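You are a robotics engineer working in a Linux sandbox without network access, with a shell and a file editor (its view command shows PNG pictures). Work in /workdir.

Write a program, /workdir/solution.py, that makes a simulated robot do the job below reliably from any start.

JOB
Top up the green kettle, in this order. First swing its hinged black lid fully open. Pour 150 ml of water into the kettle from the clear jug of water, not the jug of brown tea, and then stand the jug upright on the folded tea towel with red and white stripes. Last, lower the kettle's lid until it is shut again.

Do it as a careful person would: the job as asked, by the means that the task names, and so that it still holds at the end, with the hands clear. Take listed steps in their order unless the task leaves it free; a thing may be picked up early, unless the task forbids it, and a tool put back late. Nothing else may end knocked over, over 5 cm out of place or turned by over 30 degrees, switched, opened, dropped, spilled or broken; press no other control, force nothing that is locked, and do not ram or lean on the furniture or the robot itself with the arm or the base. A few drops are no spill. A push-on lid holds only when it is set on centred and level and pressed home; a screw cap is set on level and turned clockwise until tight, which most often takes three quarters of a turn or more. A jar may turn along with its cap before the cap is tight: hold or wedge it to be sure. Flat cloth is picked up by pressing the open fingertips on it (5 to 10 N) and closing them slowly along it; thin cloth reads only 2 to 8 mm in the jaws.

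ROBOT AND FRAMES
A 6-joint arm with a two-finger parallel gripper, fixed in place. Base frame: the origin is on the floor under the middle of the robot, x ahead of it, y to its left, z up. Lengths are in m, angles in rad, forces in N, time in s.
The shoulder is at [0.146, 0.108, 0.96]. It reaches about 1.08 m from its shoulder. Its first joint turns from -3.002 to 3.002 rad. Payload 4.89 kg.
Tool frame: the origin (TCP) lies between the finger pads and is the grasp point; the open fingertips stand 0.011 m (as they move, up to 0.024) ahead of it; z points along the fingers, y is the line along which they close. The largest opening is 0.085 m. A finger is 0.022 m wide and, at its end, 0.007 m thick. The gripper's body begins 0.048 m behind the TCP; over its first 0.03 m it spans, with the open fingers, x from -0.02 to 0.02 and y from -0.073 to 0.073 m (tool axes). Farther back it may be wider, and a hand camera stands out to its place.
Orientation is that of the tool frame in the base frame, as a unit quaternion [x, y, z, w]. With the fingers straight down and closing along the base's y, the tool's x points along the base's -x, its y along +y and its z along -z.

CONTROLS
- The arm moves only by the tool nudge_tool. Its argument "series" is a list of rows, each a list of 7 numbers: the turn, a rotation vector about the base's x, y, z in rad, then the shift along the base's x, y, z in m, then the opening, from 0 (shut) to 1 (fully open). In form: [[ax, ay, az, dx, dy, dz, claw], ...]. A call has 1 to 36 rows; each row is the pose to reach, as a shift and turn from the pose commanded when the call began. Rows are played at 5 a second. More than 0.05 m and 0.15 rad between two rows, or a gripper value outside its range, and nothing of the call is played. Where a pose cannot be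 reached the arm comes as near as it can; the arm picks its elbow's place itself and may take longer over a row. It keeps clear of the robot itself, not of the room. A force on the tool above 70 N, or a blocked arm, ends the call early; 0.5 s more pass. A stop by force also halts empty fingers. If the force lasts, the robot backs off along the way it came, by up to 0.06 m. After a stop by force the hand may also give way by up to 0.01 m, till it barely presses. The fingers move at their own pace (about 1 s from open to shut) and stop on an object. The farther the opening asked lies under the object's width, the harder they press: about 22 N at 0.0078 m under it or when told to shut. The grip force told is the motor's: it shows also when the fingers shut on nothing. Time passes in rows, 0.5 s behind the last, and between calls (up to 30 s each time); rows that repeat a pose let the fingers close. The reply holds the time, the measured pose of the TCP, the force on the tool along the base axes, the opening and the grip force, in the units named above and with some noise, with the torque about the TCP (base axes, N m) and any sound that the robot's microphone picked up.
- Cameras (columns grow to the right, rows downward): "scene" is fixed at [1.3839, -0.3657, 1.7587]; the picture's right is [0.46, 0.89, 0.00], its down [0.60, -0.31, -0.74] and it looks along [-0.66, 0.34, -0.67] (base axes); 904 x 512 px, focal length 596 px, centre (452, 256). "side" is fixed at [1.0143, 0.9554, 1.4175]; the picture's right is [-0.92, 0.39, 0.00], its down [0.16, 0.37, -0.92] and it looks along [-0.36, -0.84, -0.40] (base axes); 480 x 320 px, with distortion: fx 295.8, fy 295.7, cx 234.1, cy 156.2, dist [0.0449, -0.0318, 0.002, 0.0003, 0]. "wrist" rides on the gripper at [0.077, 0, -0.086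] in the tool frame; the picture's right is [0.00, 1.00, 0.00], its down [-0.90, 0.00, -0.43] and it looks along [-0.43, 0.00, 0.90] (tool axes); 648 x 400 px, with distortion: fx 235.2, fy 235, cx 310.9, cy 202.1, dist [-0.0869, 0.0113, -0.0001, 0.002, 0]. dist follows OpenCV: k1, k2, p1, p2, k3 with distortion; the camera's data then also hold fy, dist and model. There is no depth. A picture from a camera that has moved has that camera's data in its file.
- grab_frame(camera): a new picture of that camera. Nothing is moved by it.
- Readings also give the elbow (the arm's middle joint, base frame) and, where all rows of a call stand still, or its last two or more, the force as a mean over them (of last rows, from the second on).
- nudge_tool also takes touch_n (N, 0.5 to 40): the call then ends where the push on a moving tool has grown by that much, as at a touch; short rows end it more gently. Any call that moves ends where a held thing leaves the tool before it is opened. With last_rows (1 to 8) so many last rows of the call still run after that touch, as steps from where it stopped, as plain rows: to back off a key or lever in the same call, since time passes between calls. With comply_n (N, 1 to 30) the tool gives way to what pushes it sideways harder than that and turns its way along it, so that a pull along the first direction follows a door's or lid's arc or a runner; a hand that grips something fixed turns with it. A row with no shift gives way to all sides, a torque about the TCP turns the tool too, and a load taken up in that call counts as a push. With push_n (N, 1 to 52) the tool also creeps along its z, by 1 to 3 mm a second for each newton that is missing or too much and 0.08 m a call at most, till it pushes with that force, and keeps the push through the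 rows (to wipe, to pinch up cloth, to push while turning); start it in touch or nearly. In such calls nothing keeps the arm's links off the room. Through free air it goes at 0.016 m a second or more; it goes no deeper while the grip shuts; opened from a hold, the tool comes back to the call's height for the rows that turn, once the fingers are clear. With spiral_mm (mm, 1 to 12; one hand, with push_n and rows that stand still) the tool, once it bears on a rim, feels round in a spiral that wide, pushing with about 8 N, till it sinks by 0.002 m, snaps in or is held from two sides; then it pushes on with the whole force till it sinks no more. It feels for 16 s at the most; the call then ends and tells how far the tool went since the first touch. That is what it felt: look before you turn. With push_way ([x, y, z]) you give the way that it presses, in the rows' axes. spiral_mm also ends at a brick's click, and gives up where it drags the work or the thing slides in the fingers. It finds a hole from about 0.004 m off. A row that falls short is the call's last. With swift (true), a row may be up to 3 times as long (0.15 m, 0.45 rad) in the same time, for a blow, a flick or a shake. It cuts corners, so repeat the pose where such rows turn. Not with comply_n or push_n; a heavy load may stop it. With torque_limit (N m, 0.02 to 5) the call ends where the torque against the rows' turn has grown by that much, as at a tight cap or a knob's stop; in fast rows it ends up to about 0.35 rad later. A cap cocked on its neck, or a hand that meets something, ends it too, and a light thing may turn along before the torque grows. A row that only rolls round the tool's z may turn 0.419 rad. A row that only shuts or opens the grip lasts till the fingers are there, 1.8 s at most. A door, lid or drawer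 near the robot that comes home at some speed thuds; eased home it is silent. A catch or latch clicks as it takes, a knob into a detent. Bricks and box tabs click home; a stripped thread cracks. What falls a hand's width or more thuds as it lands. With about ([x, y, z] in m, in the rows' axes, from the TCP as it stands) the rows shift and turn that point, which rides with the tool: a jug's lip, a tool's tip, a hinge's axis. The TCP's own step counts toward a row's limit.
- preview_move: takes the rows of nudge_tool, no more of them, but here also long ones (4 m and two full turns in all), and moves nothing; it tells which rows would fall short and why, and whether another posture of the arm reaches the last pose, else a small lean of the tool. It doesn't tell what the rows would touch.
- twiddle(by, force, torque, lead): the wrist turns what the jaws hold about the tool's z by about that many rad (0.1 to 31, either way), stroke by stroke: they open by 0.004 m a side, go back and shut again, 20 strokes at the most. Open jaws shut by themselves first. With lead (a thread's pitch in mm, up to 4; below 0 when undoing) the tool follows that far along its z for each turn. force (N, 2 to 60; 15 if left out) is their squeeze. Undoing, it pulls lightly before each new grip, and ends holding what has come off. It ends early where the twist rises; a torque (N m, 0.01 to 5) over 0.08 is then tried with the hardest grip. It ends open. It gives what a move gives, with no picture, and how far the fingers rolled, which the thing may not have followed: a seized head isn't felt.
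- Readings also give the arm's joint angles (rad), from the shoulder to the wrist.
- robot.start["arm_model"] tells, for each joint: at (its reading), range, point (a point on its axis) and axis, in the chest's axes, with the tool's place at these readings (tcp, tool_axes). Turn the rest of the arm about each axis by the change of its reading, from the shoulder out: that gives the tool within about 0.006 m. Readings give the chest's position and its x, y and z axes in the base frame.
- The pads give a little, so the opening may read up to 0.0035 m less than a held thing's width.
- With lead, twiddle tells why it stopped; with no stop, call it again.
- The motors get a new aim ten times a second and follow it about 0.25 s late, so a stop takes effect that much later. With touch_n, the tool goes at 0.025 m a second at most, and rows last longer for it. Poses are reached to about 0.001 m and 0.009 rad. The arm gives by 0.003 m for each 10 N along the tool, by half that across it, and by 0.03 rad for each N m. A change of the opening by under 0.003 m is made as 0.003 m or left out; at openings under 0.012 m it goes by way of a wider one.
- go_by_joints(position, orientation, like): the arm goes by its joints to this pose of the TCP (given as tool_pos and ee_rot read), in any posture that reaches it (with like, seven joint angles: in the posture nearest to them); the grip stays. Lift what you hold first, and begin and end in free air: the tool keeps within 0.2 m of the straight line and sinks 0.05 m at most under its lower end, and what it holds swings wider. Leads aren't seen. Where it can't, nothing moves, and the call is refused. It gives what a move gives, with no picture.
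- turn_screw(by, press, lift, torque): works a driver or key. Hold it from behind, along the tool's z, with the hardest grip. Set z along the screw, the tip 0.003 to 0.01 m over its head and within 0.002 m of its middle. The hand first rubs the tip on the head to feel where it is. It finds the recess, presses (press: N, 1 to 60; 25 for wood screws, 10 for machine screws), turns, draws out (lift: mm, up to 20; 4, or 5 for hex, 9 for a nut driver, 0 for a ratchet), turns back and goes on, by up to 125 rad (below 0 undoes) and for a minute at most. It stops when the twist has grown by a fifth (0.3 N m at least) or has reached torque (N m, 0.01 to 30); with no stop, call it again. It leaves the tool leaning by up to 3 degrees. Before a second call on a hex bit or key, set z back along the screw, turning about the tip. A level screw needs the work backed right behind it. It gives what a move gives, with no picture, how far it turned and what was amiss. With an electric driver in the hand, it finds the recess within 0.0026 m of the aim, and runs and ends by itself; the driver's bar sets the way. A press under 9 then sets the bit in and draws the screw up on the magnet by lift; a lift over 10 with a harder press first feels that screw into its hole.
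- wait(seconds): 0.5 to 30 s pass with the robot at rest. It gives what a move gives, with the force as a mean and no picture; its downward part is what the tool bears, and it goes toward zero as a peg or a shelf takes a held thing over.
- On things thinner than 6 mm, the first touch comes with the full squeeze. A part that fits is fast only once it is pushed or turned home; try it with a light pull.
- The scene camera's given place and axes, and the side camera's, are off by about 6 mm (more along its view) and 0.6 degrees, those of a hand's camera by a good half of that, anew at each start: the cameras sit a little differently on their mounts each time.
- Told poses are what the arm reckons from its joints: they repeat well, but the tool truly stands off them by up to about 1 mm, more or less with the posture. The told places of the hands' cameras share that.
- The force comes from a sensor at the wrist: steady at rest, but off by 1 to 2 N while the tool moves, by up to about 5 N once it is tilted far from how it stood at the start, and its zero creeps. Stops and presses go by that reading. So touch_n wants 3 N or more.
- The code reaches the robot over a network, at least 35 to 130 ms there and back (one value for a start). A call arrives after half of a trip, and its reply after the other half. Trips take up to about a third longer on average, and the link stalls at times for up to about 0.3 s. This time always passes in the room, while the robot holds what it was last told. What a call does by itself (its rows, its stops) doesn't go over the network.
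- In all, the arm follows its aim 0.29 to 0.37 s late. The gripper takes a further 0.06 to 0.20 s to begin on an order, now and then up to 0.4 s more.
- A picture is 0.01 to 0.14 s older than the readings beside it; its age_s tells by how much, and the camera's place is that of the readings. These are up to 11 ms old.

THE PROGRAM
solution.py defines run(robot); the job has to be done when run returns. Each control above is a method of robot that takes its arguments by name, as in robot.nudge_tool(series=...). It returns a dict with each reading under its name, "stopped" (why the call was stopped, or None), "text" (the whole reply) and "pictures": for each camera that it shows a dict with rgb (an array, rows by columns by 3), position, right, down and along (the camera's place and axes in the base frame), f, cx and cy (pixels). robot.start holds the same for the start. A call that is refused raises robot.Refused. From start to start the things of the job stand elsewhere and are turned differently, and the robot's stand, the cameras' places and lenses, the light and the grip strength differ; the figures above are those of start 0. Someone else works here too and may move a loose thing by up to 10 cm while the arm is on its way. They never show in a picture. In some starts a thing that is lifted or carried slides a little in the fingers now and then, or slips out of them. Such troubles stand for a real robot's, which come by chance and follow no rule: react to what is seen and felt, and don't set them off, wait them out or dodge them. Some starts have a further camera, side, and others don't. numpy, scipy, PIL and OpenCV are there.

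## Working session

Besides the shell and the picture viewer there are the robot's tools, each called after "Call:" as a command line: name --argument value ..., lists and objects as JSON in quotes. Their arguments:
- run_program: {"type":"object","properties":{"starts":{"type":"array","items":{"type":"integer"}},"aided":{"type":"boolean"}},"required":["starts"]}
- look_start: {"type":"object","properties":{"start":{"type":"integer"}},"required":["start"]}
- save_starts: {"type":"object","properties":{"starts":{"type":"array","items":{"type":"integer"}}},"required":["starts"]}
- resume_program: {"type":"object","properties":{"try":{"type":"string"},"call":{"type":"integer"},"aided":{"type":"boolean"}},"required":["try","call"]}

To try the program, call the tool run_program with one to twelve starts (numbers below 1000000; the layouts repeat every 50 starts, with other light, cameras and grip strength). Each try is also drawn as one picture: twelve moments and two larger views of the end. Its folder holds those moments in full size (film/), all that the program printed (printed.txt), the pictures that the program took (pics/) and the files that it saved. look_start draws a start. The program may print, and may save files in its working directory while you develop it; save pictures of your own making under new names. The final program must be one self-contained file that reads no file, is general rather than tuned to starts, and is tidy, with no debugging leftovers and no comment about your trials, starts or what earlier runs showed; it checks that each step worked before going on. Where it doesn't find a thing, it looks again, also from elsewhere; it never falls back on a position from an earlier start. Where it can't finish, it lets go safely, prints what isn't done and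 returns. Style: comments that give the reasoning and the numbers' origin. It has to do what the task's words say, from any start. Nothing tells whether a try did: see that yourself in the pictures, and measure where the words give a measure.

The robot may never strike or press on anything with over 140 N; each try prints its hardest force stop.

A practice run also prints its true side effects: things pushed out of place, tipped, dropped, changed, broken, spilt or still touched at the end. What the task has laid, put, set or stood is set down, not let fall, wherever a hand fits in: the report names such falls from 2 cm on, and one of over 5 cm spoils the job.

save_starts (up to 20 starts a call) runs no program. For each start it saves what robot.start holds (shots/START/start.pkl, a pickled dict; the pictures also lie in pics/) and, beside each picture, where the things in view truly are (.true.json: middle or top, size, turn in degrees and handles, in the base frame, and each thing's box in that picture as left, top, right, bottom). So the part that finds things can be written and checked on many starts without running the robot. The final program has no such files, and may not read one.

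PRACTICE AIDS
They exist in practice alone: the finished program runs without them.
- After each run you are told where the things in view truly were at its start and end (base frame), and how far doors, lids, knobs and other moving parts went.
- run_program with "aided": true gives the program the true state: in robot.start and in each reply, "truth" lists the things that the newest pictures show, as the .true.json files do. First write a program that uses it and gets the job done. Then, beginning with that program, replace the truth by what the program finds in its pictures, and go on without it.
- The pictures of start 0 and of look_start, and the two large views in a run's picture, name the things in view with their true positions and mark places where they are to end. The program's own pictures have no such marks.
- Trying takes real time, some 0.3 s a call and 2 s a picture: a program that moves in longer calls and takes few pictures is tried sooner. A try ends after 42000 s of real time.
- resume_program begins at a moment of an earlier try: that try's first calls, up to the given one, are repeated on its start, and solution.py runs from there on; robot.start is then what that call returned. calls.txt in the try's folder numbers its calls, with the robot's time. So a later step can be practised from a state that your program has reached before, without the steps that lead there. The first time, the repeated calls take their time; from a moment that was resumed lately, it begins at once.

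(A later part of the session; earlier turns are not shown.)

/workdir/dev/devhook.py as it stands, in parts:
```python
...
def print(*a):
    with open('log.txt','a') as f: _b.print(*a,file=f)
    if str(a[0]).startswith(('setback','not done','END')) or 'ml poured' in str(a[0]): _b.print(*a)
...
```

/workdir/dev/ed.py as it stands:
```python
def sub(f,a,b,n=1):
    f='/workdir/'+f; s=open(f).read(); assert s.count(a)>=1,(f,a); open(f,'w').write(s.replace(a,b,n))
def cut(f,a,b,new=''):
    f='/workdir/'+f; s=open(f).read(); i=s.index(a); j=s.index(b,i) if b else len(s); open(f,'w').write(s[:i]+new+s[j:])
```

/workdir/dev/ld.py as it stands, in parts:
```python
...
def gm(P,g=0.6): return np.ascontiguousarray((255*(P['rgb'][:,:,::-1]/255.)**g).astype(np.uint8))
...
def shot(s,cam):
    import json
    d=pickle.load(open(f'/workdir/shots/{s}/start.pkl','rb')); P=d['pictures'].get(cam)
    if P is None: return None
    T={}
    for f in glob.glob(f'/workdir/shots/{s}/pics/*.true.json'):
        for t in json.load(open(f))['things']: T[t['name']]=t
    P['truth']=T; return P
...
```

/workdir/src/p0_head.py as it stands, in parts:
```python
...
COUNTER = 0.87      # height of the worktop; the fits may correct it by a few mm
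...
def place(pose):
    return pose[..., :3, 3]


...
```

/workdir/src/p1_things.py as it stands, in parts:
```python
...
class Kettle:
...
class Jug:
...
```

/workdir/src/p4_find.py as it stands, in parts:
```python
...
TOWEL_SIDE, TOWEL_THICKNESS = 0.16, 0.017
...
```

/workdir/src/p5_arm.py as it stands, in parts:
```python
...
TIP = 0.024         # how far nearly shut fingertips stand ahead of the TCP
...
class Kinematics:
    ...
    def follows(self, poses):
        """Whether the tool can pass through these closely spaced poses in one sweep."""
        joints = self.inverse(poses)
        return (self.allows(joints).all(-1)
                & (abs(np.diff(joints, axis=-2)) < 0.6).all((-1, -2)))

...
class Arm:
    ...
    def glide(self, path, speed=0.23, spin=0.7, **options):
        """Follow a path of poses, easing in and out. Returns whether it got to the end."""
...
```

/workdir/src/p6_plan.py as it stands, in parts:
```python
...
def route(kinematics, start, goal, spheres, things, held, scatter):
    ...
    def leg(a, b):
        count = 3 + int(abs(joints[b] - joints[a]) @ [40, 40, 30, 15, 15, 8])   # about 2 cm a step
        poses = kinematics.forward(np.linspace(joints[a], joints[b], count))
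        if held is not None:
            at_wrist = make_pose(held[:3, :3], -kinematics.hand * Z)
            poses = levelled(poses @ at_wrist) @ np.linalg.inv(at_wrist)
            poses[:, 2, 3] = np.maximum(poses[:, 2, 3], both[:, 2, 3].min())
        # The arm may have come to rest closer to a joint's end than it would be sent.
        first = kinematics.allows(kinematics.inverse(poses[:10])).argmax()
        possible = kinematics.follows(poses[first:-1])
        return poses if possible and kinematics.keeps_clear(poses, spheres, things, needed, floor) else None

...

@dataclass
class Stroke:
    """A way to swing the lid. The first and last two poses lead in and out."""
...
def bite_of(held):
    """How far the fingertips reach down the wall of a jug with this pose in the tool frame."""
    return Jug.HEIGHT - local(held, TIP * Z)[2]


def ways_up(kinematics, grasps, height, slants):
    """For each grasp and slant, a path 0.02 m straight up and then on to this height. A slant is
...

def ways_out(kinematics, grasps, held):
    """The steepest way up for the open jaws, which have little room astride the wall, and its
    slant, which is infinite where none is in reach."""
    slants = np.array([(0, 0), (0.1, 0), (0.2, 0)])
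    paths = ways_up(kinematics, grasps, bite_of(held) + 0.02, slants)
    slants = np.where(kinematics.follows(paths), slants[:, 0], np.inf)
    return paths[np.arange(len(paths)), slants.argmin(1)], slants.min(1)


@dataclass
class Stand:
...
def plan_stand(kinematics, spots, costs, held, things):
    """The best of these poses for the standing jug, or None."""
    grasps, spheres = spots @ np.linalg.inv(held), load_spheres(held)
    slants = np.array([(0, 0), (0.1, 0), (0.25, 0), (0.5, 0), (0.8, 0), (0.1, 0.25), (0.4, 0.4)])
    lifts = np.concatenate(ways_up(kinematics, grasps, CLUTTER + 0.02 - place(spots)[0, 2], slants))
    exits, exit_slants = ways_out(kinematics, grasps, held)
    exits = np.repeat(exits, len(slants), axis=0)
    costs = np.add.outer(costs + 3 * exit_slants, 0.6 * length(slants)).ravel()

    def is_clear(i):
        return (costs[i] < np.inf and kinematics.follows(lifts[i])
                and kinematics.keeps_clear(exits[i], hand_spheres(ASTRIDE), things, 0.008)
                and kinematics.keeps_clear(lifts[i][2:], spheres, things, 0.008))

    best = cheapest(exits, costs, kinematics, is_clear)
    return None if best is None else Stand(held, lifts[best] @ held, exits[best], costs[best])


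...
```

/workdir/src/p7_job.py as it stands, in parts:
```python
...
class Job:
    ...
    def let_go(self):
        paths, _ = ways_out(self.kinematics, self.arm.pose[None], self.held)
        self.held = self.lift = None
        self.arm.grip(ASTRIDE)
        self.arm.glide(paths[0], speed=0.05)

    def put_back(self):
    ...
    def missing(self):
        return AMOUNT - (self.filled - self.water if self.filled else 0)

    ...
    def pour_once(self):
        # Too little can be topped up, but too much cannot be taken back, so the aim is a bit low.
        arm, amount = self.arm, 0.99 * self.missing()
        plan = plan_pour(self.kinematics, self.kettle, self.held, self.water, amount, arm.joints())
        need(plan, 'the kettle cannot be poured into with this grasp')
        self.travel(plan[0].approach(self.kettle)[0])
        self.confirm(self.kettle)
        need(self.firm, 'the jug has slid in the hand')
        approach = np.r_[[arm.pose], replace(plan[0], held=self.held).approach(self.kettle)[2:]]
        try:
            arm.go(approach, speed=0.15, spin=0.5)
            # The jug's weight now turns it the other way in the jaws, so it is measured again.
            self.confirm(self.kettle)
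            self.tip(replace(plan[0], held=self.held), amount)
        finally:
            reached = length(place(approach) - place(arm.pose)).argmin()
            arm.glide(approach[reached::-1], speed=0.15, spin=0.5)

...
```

View /workdir/runs/027_start54/film.png

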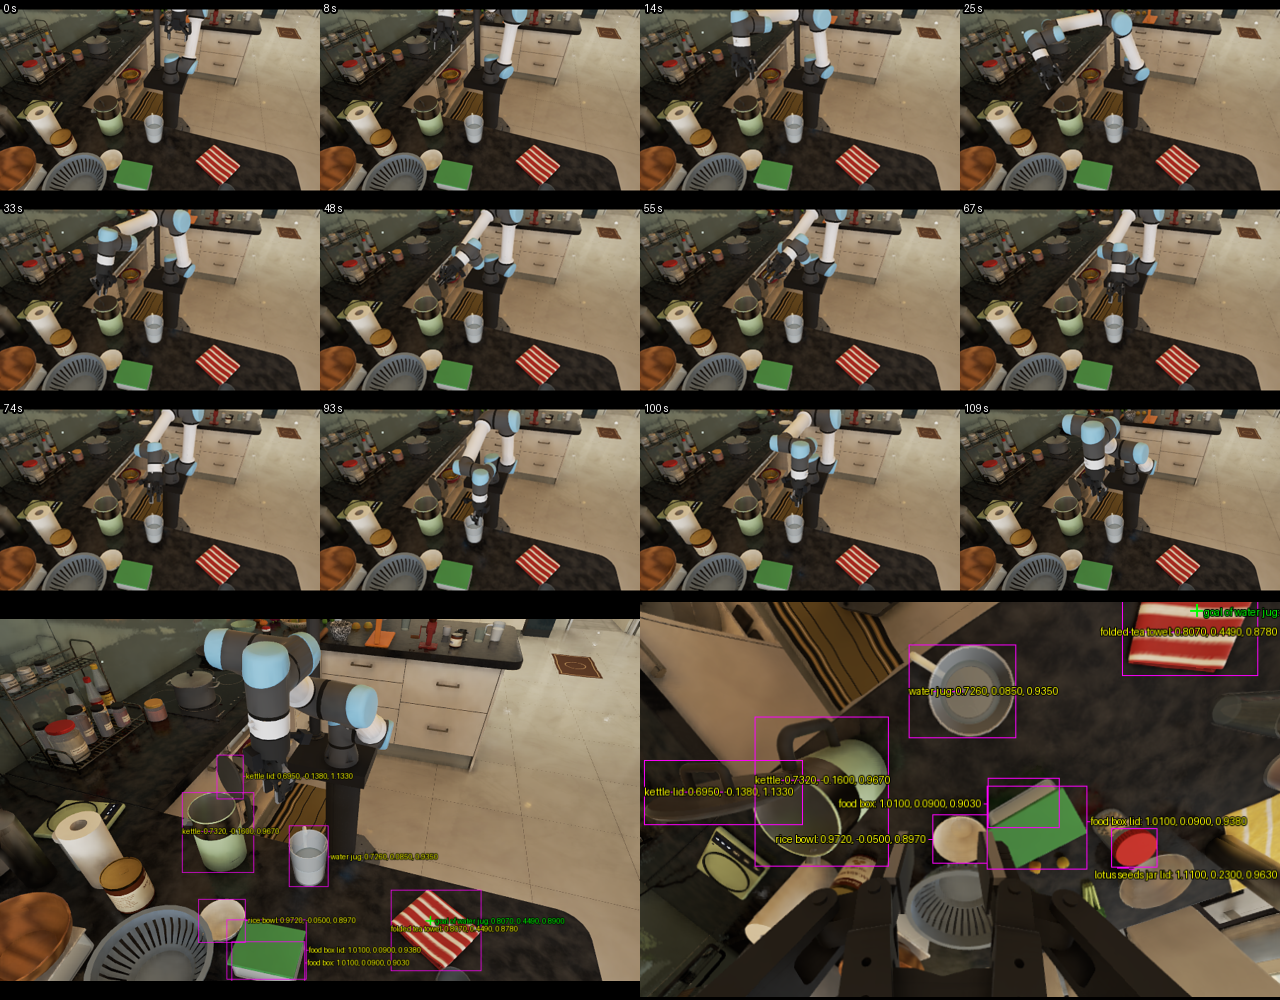

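```bash
cd /workdir/dev && cat > e1.py <<'E'
from ed import *
f='src/p6_plan.py'
sub(f,'poses[:10])).argmax()','poses[:25])).argmax()')
sub(f,'''    slants = np.array([(0, 0), (0.1, 0), (0.25, 0), (0.5, 0), (0.8, 0), (0.1, 0.25), (0.4, 0.4)])
''','''    slants = np.array([(0, 0), (0.1, 0), (0.25, 0), (0.5, 0), (0.8, 0),
                       (0.1, 0.25), (0.4, 0.4), (0.6, 0.9)])
''')
cut(f,'def ways_out(','@dataclass\nclass Stand','''def ways_out(kinematics, grasps, held):
    """The steepest way up that is in reach, since the open jaws have little room astride the
    wall, and its slant."""
    slants = np.array([(0, 0), (0.1, 0), (0.2, 0)])
    paths = ways_up(kinematics, grasps, bite_of(held) + 0.02, slants)
    best = np.where(kinematics.follows(paths), range(3), 2).min(1)
    return paths[np.arange(len(paths)), best], slants[best, 0]


''')
sub(f,'costs[i] < np.inf and ','')
f='src/p7_job.py'
sub(f,'''        self.arm.glide(paths[0], speed=0.05)
''','''        if place(self.arm.pose)[2] - TIP < COUNTER + TOWEL_THICKNESS + Jug.HEIGHT + 0.02:
            self.arm.glide(paths[0], speed=0.05)
''')
sub(f,'0.99 * self.missing()','self.missing() - 2')
E
python e1.py; python mc.py 1075 1133 1006; ls ../shots | tr '\n' ' '; grep -l -i "tea jug\|of tea\|\"tea" ../shots/*/pics/*.true.json | head -30; cat f3.py | head -30; python - <<'E'
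from ld import *
import json,collections
c=collections.Counter(t['name'] for f in glob.glob('/workdir/shots/*/pics/*scene*.true.json') for t in json.load(open(f))['things']); print(c)
ims=[cv2.resize(gm(shot(s,'scene'),0.8),(452,256),interpolation=cv2.INTER_AREA) for s in range(20)]
cv2.imwrite('/workdir/v/a.png',np.vstack([np.hstack(ims[i:i+4]) for i in range(0,20,4)]))
E
```

```text
1075 k [ 0.72 -0.16] 89 j [ 0.86 -0.04] 56 451 t [0.84 0.34] h97 [setback: the jug cannot be taken in a way that serves] [setback: the jug cannot be taken in a way that serves] [setback: the jug cannot be taken in a way that serves] [setback: the jug cannot be taken in a way that serves] [setback: the jug cannot be taken in a way that serves] [not done: pouring 150 ml, standing the jug on the towel, shutting the lid] arm 207 43 231 laden 0 cpu 2
1133 k [ 0.74 -0.02] 144 j [0.84 0.09] 166 329 t [0.8  0.42] h97 [setback: the jug cannot be taken in a way that serves] [setback: the jug cannot be taken in a way that serves] [setback: the jug cannot be taken in a way that serves] [setback: the jug cannot be taken in a way that serves] [setback: the jug cannot be taken in a way that serves] [not done: pouring 150 ml, standing the jug on the towel, shutting the lid] arm 132 27 232 laden 0 cpu 2
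1006 k [ 0.65 -0.22] -130 j [ 0.91 -0.13] 105 450 t [0.78 0.52] h97 [setback: no clear way was found for the arm] pour(160,6,0,24) h-2 arm 183 35 177 laden 30 cpu 5
0 1 10 11 12 13 14 15 16 17 18 19 2 3 4 5 6 7 8 9 from f2 import *
ims=[]
for st,V,T in sets():
    j=tjug(T); o=[]
    c=[fit(Jug(standing(x,y)),V[:1],[.012,.012,0,0,0,0,0],parts=ROUND_PARTS) for x in np.arange(1.0,1.3,.025) for y in np.arange(.4,.8,.025)]
    t=max(c,key=lambda t:np.prod(support(t,V[:1],ROUND_PARTS)))
    for th in (j,t):
        for v in V:
            if not v.on_wrist and th is t and 0: continue
            fr=shift(place(th.pose))@turn(Z,azimuth(place(v.camera())-place(th.pose)))
            px=v.project(apply(fr,patch([0.037],range(-45,46,15),[.015,.025,.035])))
            if sample(v.free,px).min()<1: o.append('     -      '); continue
            o.append(f'{np.median(sample(v.hue(RED),px)):+.2f}/{np.median(sample(v.hue(WARM),px)):+.2f}/{np.median(sample(v.rgb.mean(2),px)):.2f}')
            if v is V[0]: ims.append(zm(cv2.getRectSubPix(gm(v.picture,.8),(70,70),tuple(map(float,v.project(place(th.pose)+.06*Z)))),3))
        o.append('|')
    print(st,*o,place(t.pose))
mont(ims,8,'../v/a.png')
Counter({'kettle lid': 20, 'water jug': 20, 'kettle': 20, 'folded tea towel': 20})
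```

View /workdir/v/a.png

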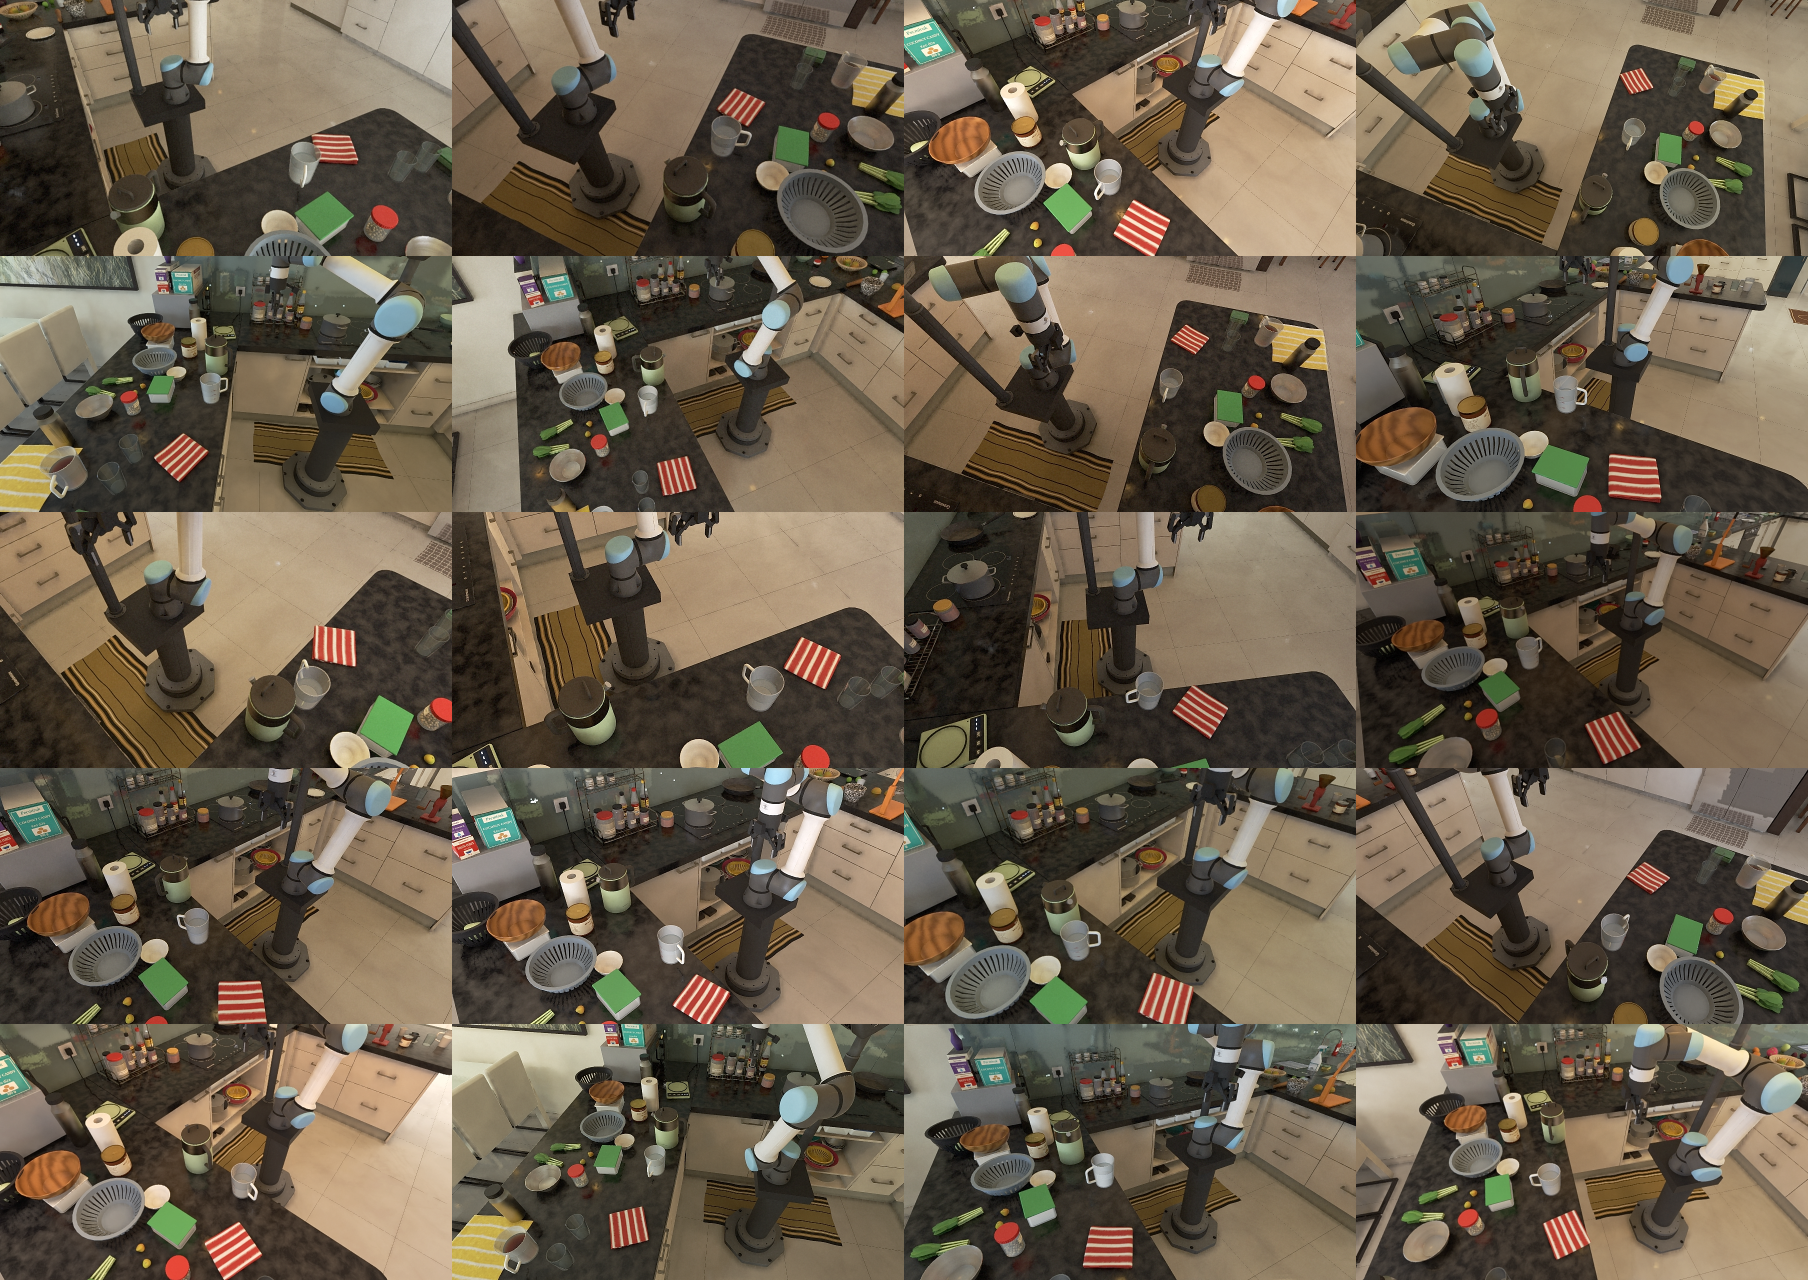

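```bash
cd /workdir; python - <<'E'
import glob,re,numpy as np
np.set_printoptions(linewidth=200,suppress=True)
op=[];sh=[];ks=[];js=[];cf=[];ih=[];w=[];st=[]
for f in sorted(glob.glob('runs/02[4-7]_*/log.txt')):
    T=open(f).read(); n=0
    for l in T.split('\n'):
        if m:=re.search(r'measure Kettle.* lid (-?[\d.]+).*sup (\[.*?\])',l):
            a=float(m[1]); (op if a>80 else sh if a<10 else []).append(a); ks.append(min(float(x.split('/')[0]) for x in eval(m[2])))
        if m:=re.search(r'measure Jug.*sup (\[.*?\])',l): js.append(min(float(x.split('/')[0]) for x in eval(m[1])))
        if (m:=re.search(r'f(\d+)\] confirm (\w+) ([\d.]+)/(\d+) ([\d.]+) mm',l)) and '025' not in f: cf.append((float(m[3]),int(m[4]),float(m[5]),m[2],f[5:-8],m[1]))
        if m:=re.search(r'f(\d+)\] inhand ([\d.]+) bite ([\d.]+).* w ([\d.]+)',l): ih.append((float(m[2]),float(m[3]),float(m[4]),f[5:-8],m[1]))
        if m:=re.search(r'  shut ([\d.]+) ([\d.]+)',l): w.append((float(m[1]),float(m[2])))
    st.append(f[5:-8]+':'+' '.join(re.findall(r'lid_stroke \S+ (\w)\w+ (\S+)',T)[i][0]+re.findall(r'lid_stroke \S+ (\w)\w+ (\S+)',T)[i][1] for i in range(T.count('lid_stroke'))))
print('open',np.sort(op)[:10],np.mean(op),len(op)); print('shut',np.sort(sh)[-10:],np.mean(sh)); print('ksup',np.sort(ks)[:10]); print('jsup',np.sort(js)[:6])
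print('conf',sorted(c for c in cf if c[1]>=30)[:8]); print(sorted([c for c in cf if c[1]>=30],key=lambda c:-c[2])[:6]); print('inhand',sorted(ih)[:6],sorted(ih,key=lambda c:c[1])[:3],sorted(ih,key=lambda c:c[2])[:1],max(i[2] for i in ih))
print(sorted(set(x[0] for x in w)),min(x[1] for x in w),max(x[1] for x in w)); print([s for s in st if s.count(' ')>1])
E
grep -h "TEXT\|False" runs/02[4-7]_*/log.txt | sed -E 's/-?[0-9.]+/N/g; s/left.*//' | sort | uniq -c | sort -rn | cut -c1-200
```

```text
open [90.6 91.6 92.9 93.  93.5 93.6 93.7 93.7 93.7 93.9] 94.59767441860465 86
shut [0.1 0.1 0.1 0.1 0.1 0.1 0.2 0.2 0.2 0.2] -0.24366197183098587
ksup [0.6  0.63 0.63 0.63 0.63 0.64 0.65 0.65 0.65 0.65]
jsup [0.72 0.73 0.73 0.74 0.75 0.76]
conf [(0.58, 195, 0.5, 'Kettle', '024_start14', '8'), (0.59, 81, 2.2, 'Kettle', '027_start67', '34'), (0.59, 169, 0.7, 'Kettle', '024_start14', '9'), (0.6, 138, 0.7, 'Kettle', '026_start51', '31'), (0.6, 149, 2.0, 'Kettle', '027_start105', '47'), (0.61, 169, 0.5, 'Kettle', '024_start9', '9'), (0.61, 193, 0.2, 'Kettle', '024_start9', '8'), (0.61, 205, 2.9, 'Kettle', '027_start68', '33')]
[(0.86, 113, 3.7, 'Kettle', '024_start4', '17'), (0.74, 99, 3.2, 'Kettle', '026_start51', '13'), (0.76, 94, 3.0, 'Kettle', '026_start51', '21'), (0.61, 205, 2.9, 'Kettle', '027_start68', '33'), (0.84, 177, 2.8, 'Kettle', '024_start18', '17'), (0.82, 180, 2.8, 'Kettle', '027_start68', '29')]
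inhand [(0.58, 51.6, 5.6, '024_start7', '23'), (0.65, 40.0, 5.6, '024_start19', '20'), (0.65, 52.3, 5.6, '024_start7', '21'), (0.66, 50.3, 5.7, '026_start57', '19'), (0.69, 50.9, 5.7, '026_start57', '17'), (0.7, 47.1, 5.3, '024_start3', '18')] [(0.81, 33.2, 2.6, '026_start53', '20'), (0.84, 37.1, 2.9, '026_start63', '20'), (0.79, 37.2, 2.9, '026_start63', '19')] [(0.81, 33.2, 2.6, '026_start53', '20')] 6.5
[0.0, 0.0051, 0.0052, 0.0053, 0.0056, 0.0057, 0.0059, 0.006, 0.0061, 0.0063, 0.0064, 0.0065, 0.0075, 0.0076, 0.0077, 0.0079, 0.008, 0.0081, 0.0082] 16.8 44.1
['024_start1:h-1>60 p60>97 p94>60 h59>-2', '024_start11:h-0>60 p59>97 p95>60 h60>-2', '024_start12:h-0>60 p59>97 p95>60 h59>-2', '024_start7:h-1>97 h91>97 h94>-2', '025_start50:h-0>97 h0>97 h96>-2', '025_start52:h-0>97 h-0>97 h95>-2', '025_start55:h-1>60 h-1>60 p59>97 p96>60 h59>-2', '025_start58:h-0>60 h-0>60 p59>97 p95>60 h59>-2', '026_start51:h-0>60 p60>97 p95>60 h59>-2', '026_start62:h-0>60 p59>97 p96>60 h59>-2', '027_start105:h-1>60 p59>97 p96>60 h59>-2', '027_start61:h0>60 p60>97 p95>60 h60>-2', '027_start64:h0>97 h92>97 h95>-2', '027_start69:h0>97 h93>97 h94>-2']
     35   glide [N, N] False stopped in row N: the force on the tool changed b [N, N, N] 
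     33 TEXT N ['heard: click']
      1 TEXT N ['out of reach, approached as far as the arm can: row N (row N: joint N at its end (N is at the shoulder); short by N ']
      1   glide [N] False None [N, N, N] 
```

```bash
cd /workdir && cat mk.sh && wc -l src/* && cat src/p0_head.py src/p1_things.py src/p2_water.py
```

```text
#!/bin/bash
# mk.sh dry|wet|final [extra dev files]
cd /workdir; m=$1; shift
if [ $m = final ]; then cat src/p*.py > solution.py; else
(cat src/p*.py dev/devhook.py dev/trace.py; [ $m = dry ] && echo DRY=True || echo DRY=False; for f in "$@"; do cat $f; done) > solution.py; fi
python -c "import ast,sys; ast.parse(open('/workdir/solution.py').read())" && python -c "import sys; sys.path.insert(0,'/workdir'); import solution" && wc -l solution.py
  129 src/p0_head.py
  146 src/p1_things.py
   53 src/p2_water.py
  223 src/p3_vision.py
  138 src/p4_find.py
  205 src/p5_arm.py
  329 src/p6_plan.py
  392 src/p7_job.py
 1615 total
"""Top up the green kettle: open its lid, pour in 150 ml, stand the jug on the towel, shut the lid.

The kettle and the jug are located by fitting their outlines to the camera pictures. The jug is
wider than the jaws and swivels in a pinch on its round handle, so it is held by its wall, at the
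rim, and poured over the opposite side. The wrist's force reading wanders by as much as 150 ml
weigh, so the amount is measured from the water line in the jug.

Poses are 4 x 4 matrices in the base frame; lengths are in m, angles in rad and volumes in ml.
"""
import functools
import itertools
from dataclasses import dataclass, replace

import cv2
import numpy as np
from scipy.ndimage import maximum_filter
from scipy.optimize import brentq
from scipy.sparse.csgraph import dijkstra
from scipy.spatial.transform import Rotation

DEG = np.pi / 180
AMOUNT = 150.0
COUNTER = 0.87      # height of the worktop; the fits may correct it by a few mm
X, Y, Z = np.eye(3)


class Setback(Exception):
    """A step did not work out. Its caller looks again and retries, or gives up."""


# ---------------------------------------------------------------------------------------------
# Geometry. Everything here also works on stacks of vectors and poses.
# ---------------------------------------------------------------------------------------------

def length(v):
    return np.linalg.norm(v, axis=-1)


def unit(v):
    return v / np.maximum(length(v), 1e-12)[..., None]


def vector(x, y, z):
    return np.stack(np.broadcast_arrays(x, y, z), -1).astype(float)


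def heading(angle):
    return vector(np.cos(angle), np.sin(angle), 0)


def azimuth(v):
    return np.arctan2(v[..., 1], v[..., 0])


def wrap(angle):
    return (angle + np.pi) % (2 * np.pi) - np.pi


def make_pose(axes, origin):
    axes, origin = np.asarray(axes), np.asarray(origin)
    pose = np.zeros(np.broadcast_shapes(axes.shape[:-2], origin.shape[:-1]) + (4, 4))
    pose[..., :3, :3], pose[..., :3, 3], pose[..., 3, 3] = axes, origin, 1
    return pose


def shift(v):
    return make_pose(np.eye(3), v)


def turn(axis, angle=1.0):
    rotvec = np.asarray(angle, float)[..., None] * axis
    axes = Rotation.from_rotvec(rotvec.reshape(-1, 3)).as_matrix()
    return make_pose(axes.reshape(rotvec.shape + (3,)), np.zeros(3))


def place(pose):
    return pose[..., :3, 3]


def moved(pose, by, rotvec=np.zeros(3)):
    """The pose shifted along, and turned in place about, the base's axes."""
    return make_pose((turn(rotvec) @ pose)[..., :3, :3], place(pose) + by)


def turn_between(a, b):
    return Rotation.from_matrix(b[..., :3, :3] @ np.swapaxes(a[..., :3, :3], -1, -2)).as_rotvec()


def apply(pose, points):
    """Points (n x 3) given in a frame, or in each of a stack of frames, as base-frame points."""
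    return np.asarray(points) @ np.swapaxes(pose[..., :3, :3], -1, -2) + place(pose)[..., None, :]


def local(pose, points):
    return (points - place(pose)) @ pose[:3, :3]


def tilt_of(pose):
    return np.arccos(np.clip(pose[..., 2, 2], -1, 1))


def levelled(pose):
    """The pose turned in place, by the shortest way, until its z is up."""
    return moved(pose, 0, unit(np.cross(pose[..., :3, 2], Z)) * tilt_of(pose)[..., None])


def ring(radius, height, count):
    return radius * heading(np.arange(count) * 2 * np.pi / count) + height * Z


def along(corners, count):
    """Evenly spaced points on a polyline."""
    corners = np.asarray(corners, float)
    run = np.r_[0, np.cumsum(length(np.diff(corners, axis=0)))]
    return np.stack([np.interp(np.linspace(0, run[-1], count), run, c) for c in corners.T], -1)


def cylinder_gap(points, radius, bottom, top):
    """Signed distance of points from an upright solid of revolution."""
    out = length(points[..., :2]) - radius
    over = np.maximum(points[..., 2] - top, bottom - points[..., 2])
    return np.where((out > 0) & (over > 0), np.hypot(out, over), np.maximum(out, over))


def box_gap(points, low, high):
    over = np.maximum(points - high, low - points)
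    return length(np.maximum(over, 0)) + np.minimum(over.max(-1), 0)


# ---------------------------------------------------------------------------------------------
# The things. Their sizes are measured from close pictures. A thing's frame has its origin under
# its axis and x toward its handle.
# ---------------------------------------------------------------------------------------------

# What a piece of outline looks like: any step in colour, a step with the bright side inward,
# or a thin bright line.
STEP, BRIGHT_INSIDE, LINE = range(3)


@dataclass
class Edge:
    """A piece of outline. `inside` is a point, or one for each point, on its inner side."""
    name: str
    points: np.ndarray
    inside: np.ndarray
    look: int = STEP


def tube_edges(name, spine, radius, eye, look=STEP):
    across = radius * unit(np.cross(np.gradient(spine, axis=0), spine - eye))
    return [Edge(name, spine + side * across, spine, look) for side in (1, -1)]


def flank_edges(heights, radii, eye):
    """The two lines along which the sight grazes a slightly tapered upright body."""
    apparent = np.polyval(np.polyfit(heights, radii, 1), eye[2])
    spread = np.arccos(np.clip(apparent / max(length(eye[:2]), 1e-6), -1, 1))
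    spine = heights[:, None] * Z
    return [Edge('flank', spine + radii[:, None] * heading(azimuth(eye) + side * spread), spine)
            for side in (1, -1)]


@dataclass(frozen=True)
class Kettle:
    pose: np.ndarray
    state: float = 0.0          # the lid's angle

    RADIUS, MOUTH_RADIUS = 0.066, 0.063
    HEIGHT, BAND = 0.195, 0.135                     # the steel band begins at BAND
    HINGE, OPEN = np.array([0.063, 0, 0.200]), 95 * DEG
    LID_RADIUS, LID_UNDER, LID_TOP = 0.062, -0.003, 0.002       # from the hinge, as is BAR
    BAR = np.array([-0.083, 0, 0.028])              # the middle of the lid's loop handle
    LOOP = BAR + along([(0, -0.022, -0.019), (0, -0.022, -0.0045), (0, -0.0175, 0),
                        (0, 0.0175, 0), (0, 0.022, -0.0045), (0, 0.022, -0.019)], 22)
    HANDLE = along([(0.071, 0, 0.178), (0.091, 0, 0.176), (0.102, 0, 0.170), (0.1065, 0, 0.157),
                    (0.1065, 0, 0.085), (0.102, 0, 0.073), (0.091, 0, 0.067), (0.072, 0, 0.062)], 28)

    @classmethod
    def radius(cls, height):
        return np.interp(height, [cls.BAND, cls.HEIGHT], [cls.RADIUS, cls.MOUTH_RADIUS])

    def lid_frame(self, angle=None):
        """The lid's frame (origin on the hinge) in the kettle's."""
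        return shift(self.HINGE) @ turn(Y, self.state if angle is None else angle)

    def edges(self, eye):
        lid = self.lid_frame()
        disc = lid @ shift(-self.HINGE[0] * X)
        face = self.LID_TOP - 0.0008 if local(lid, eye)[2] > 0 else self.LID_UNDER + 0.0008
        spout = shift([-0.078, 0, 0.193]) @ turn(Y, -47 * DEG)
        heights = np.linspace(0.015, 0.185, 16)
        return [Edge('mouth', ring(0.0623, self.HEIGHT, 72), self.HEIGHT * Z, LINE),
                Edge('band', ring(0.0658, self.BAND, 60), ring(0.0658, 0, 60), BRIGHT_INSIDE),
                Edge('foot', ring(self.RADIUS, 0.003, 48), ring(self.RADIUS, 0.1, 48), BRIGHT_INSIDE),
                Edge('lid', apply(disc, ring(self.LID_RADIUS, face, 60)), place(disc)),
                Edge('spout', apply(spout, ring(0.0105, 0, 14)), place(spout)),
                *flank_edges(heights, self.radius(heights), eye),
                *tube_edges('loop', apply(lid, self.LOOP), 0.004, eye),
                *tube_edges('handle', self.HANDLE, 0.0086, eye)]

    def solid_gap(self, points):
        on_lid = local(self.lid_frame(), points) + self.HINGE[0] * X
        return np.minimum(cylinder_gap(points, self.radius(points[..., 2]), 0, self.HEIGHT),
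                          cylinder_gap(on_lid, self.LID_RADIUS, self.LID_UNDER, self.LID_TOP))

    def hides(self, points, eye):
        steps = np.arange(0.008, 0.16, 0.003)[:, None, None]
        return (self.solid_gap(points + steps * unit(eye - points)) < -0.0008).any(0)

    def gap(self, points):
        """Distance of base-frame points from the kettle, and from the corner behind it on the
        right, where things as tall as it, such as the kitchen roll, are kept."""
        offsets = points - place(self.pose)
        corner = np.maximum(box_gap(offsets, (0.09, -0.5, 0), (0.5, 0.03, 0.2)),
                            0.13 - length(offsets[..., :2]))
        points = local(self.pose, points)
        points[..., 1] = abs(points[..., 1])
        on_loop = local(self.lid_frame(), points) - self.BAR
        bar = box_gap(on_loop, (-0.004, -0.026, -0.004), (0.004, 0.026, 0.004))
        legs = box_gap(on_loop, (-0.004, 0.018, -0.026), (0.004, 0.026, 0))
        handle = box_gap(points, (0, -0.009, 0.05), (0.115, 0.009, 0.186))
        spout = length(points - [-0.075, 0, 0.190]) - 0.012
        return np.minimum.reduce([self.solid_gap(points), bar, legs, handle, spout, corner])


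@dataclass(frozen=True)
class Jug:
    pose: np.ndarray
    state: float = 0.065        # height at which the water's surface crosses the jug's axis

    HEIGHT, FLOOR, WALL = 0.130, 0.004, 0.003
    FOOT_RADIUS, RIM_RADIUS = 0.0428, 0.0519
    TAPER = (RIM_RADIUS - FOOT_RADIUS) / HEIGHT
    HANDLE = along([(0.054, 0, 0.1146), (0.076, 0, 0.112), (0.084, 0, 0.108), (0.087, 0, 0.0995),
                    (0.087, 0, 0.050), (0.084, 0, 0.042), (0.076, 0, 0.038), (0.051, 0, 0.033)], 28)

    @classmethod
    def radius(cls, height):
        return cls.FOOT_RADIUS + cls.TAPER * height

    def edges(self, eye):
        heights = np.linspace(0.008, 0.122, 16)
        return [Edge('rim', ring(self.RIM_RADIUS, self.HEIGHT, 80), self.HEIGHT * Z, BRIGHT_INSIDE),
                Edge('inner rim', ring(0.0487, self.HEIGHT, 60), ring(0.06, self.HEIGHT, 60),
                     BRIGHT_INSIDE),
                Edge('foot', ring(self.FOOT_RADIUS, 0.0005, 48), ring(self.FOOT_RADIUS, 0.1, 48)),
                *flank_edges(heights, self.radius(heights), eye),
                *tube_edges('handle', self.HANDLE, 0.0051, eye, BRIGHT_INSIDE)]

    def water_lines(self, levels):
        """Where level surfaces that cross the axis at these heights meet the tapered wall."""
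        around, up, levels = ring(1, 0, 90), self.pose[2, :3], levels[:, None, None]
        rise = -(around @ up)[:, None] / up[2]
        reach = (self.radius(levels) - self.WALL) / (1 - self.TAPER * rise)
        return reach * (around + rise * Z) + levels * Z

    def body_gap(self, points):
        radius = self.radius(np.clip(points[..., 2], 0, self.HEIGHT))
        return cylinder_gap(points, radius, 0, self.HEIGHT)

    def hides(self, points, eye):
        """The milky wall hides the far side's outline."""
        steps = np.arange(0.008, 0.12, 0.008)[:, None, None]
        return (self.body_gap(points + steps * unit(eye - points)) < -0.0003).any(0)

    def gap(self, points):
        points = local(self.pose, points)
        handle = box_gap(points, (0, -0.005, 0.028), (0.092, 0.005, 0.12))
        return np.minimum(self.body_gap(points), handle)


def standing(x, y, yaw=0.0):
    return shift([x, y, COUNTER]) @ turn(Z, yaw)


# ---------------------------------------------------------------------------------------------
# The water in the jug
# ---------------------------------------------------------------------------------------------

POISE = 14 * DEG    # a pour begins and ends this far short of the tilt at which water runs out
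FLOW = 0.01         # see outflow


def volume(level, tilt=0.0):
    """What the tilted jug holds below a surface that crosses its axis at this height."""
    heights, layer = np.linspace(Jug.FLOOR, Jug.HEIGHT, 250, endpoint=False, retstep=True)
    radii = Jug.radius(heights + layer / 2) - Jug.WALL
    chord = np.clip((level - heights - layer / 2) / (radii * max(np.tan(tilt), 0.02)), -1, 1)
    return 1e6 * layer * (radii ** 2 * (np.arccos(-chord) + chord * np.sqrt(1 - chord ** 2))).sum()


def capacity(tilt):
    return volume(Jug.HEIGHT - (Jug.RIM_RADIUS - Jug.WALL) * np.tan(tilt), tilt)


def brim_tilt(water):
    """The tilt at which this much water stands at the lip."""
    return brentq(lambda tilt: capacity(tilt) - np.clip(water, 5, 750), 0, 89.5 * DEG)


def pour_tilts(water, peak):
    """The tilts of a pour, one for each row of 0.2 s. It is brisk, since a trickle clings to the
    jug's wall and runs down beside the kettle."""
    brim = brim_tilt(water)
    lead = brim - POISE * np.array([1, 0.86, 0.68, 0.46, 0.21])
    rise = brim + (peak - brim) * np.array([0.07, 0.38, 0.68, 0.9])
    fall = brim + (peak - brim) * np.array([0.65, 0.25])
    return np.r_[lead, rise, np.full(7, peak), fall, lead[::-1]]


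def outflow(water, tilts):
    """What runs out. As over a round weir, the flow goes with the square of what stands above
    the lip. The factor, and what the lip holds back at each tilt, are calibrated against the
    water line, to about 5 ml a pour."""
    left, step = water, 0.025
    times = np.arange(len(tilts)) * 0.2
    retained = np.interp(tilts / DEG, [45, 70], [35, 0]) + [capacity(tilt) for tilt in tilts]
    for holds in np.interp(np.arange(0, times[-1], step), times, retained):
        left -= step * FLOW * max(left - holds, 0) ** 2
    return water - left


def peak_tilt(water, amount):
    brim = brim_tilt(water)
    peaks = np.linspace(brim, min(brim + 25 * DEG, 88 * DEG), 26)
    return np.interp(amount, [outflow(water, pour_tilts(water, p)) for p in peaks], peaks)
```

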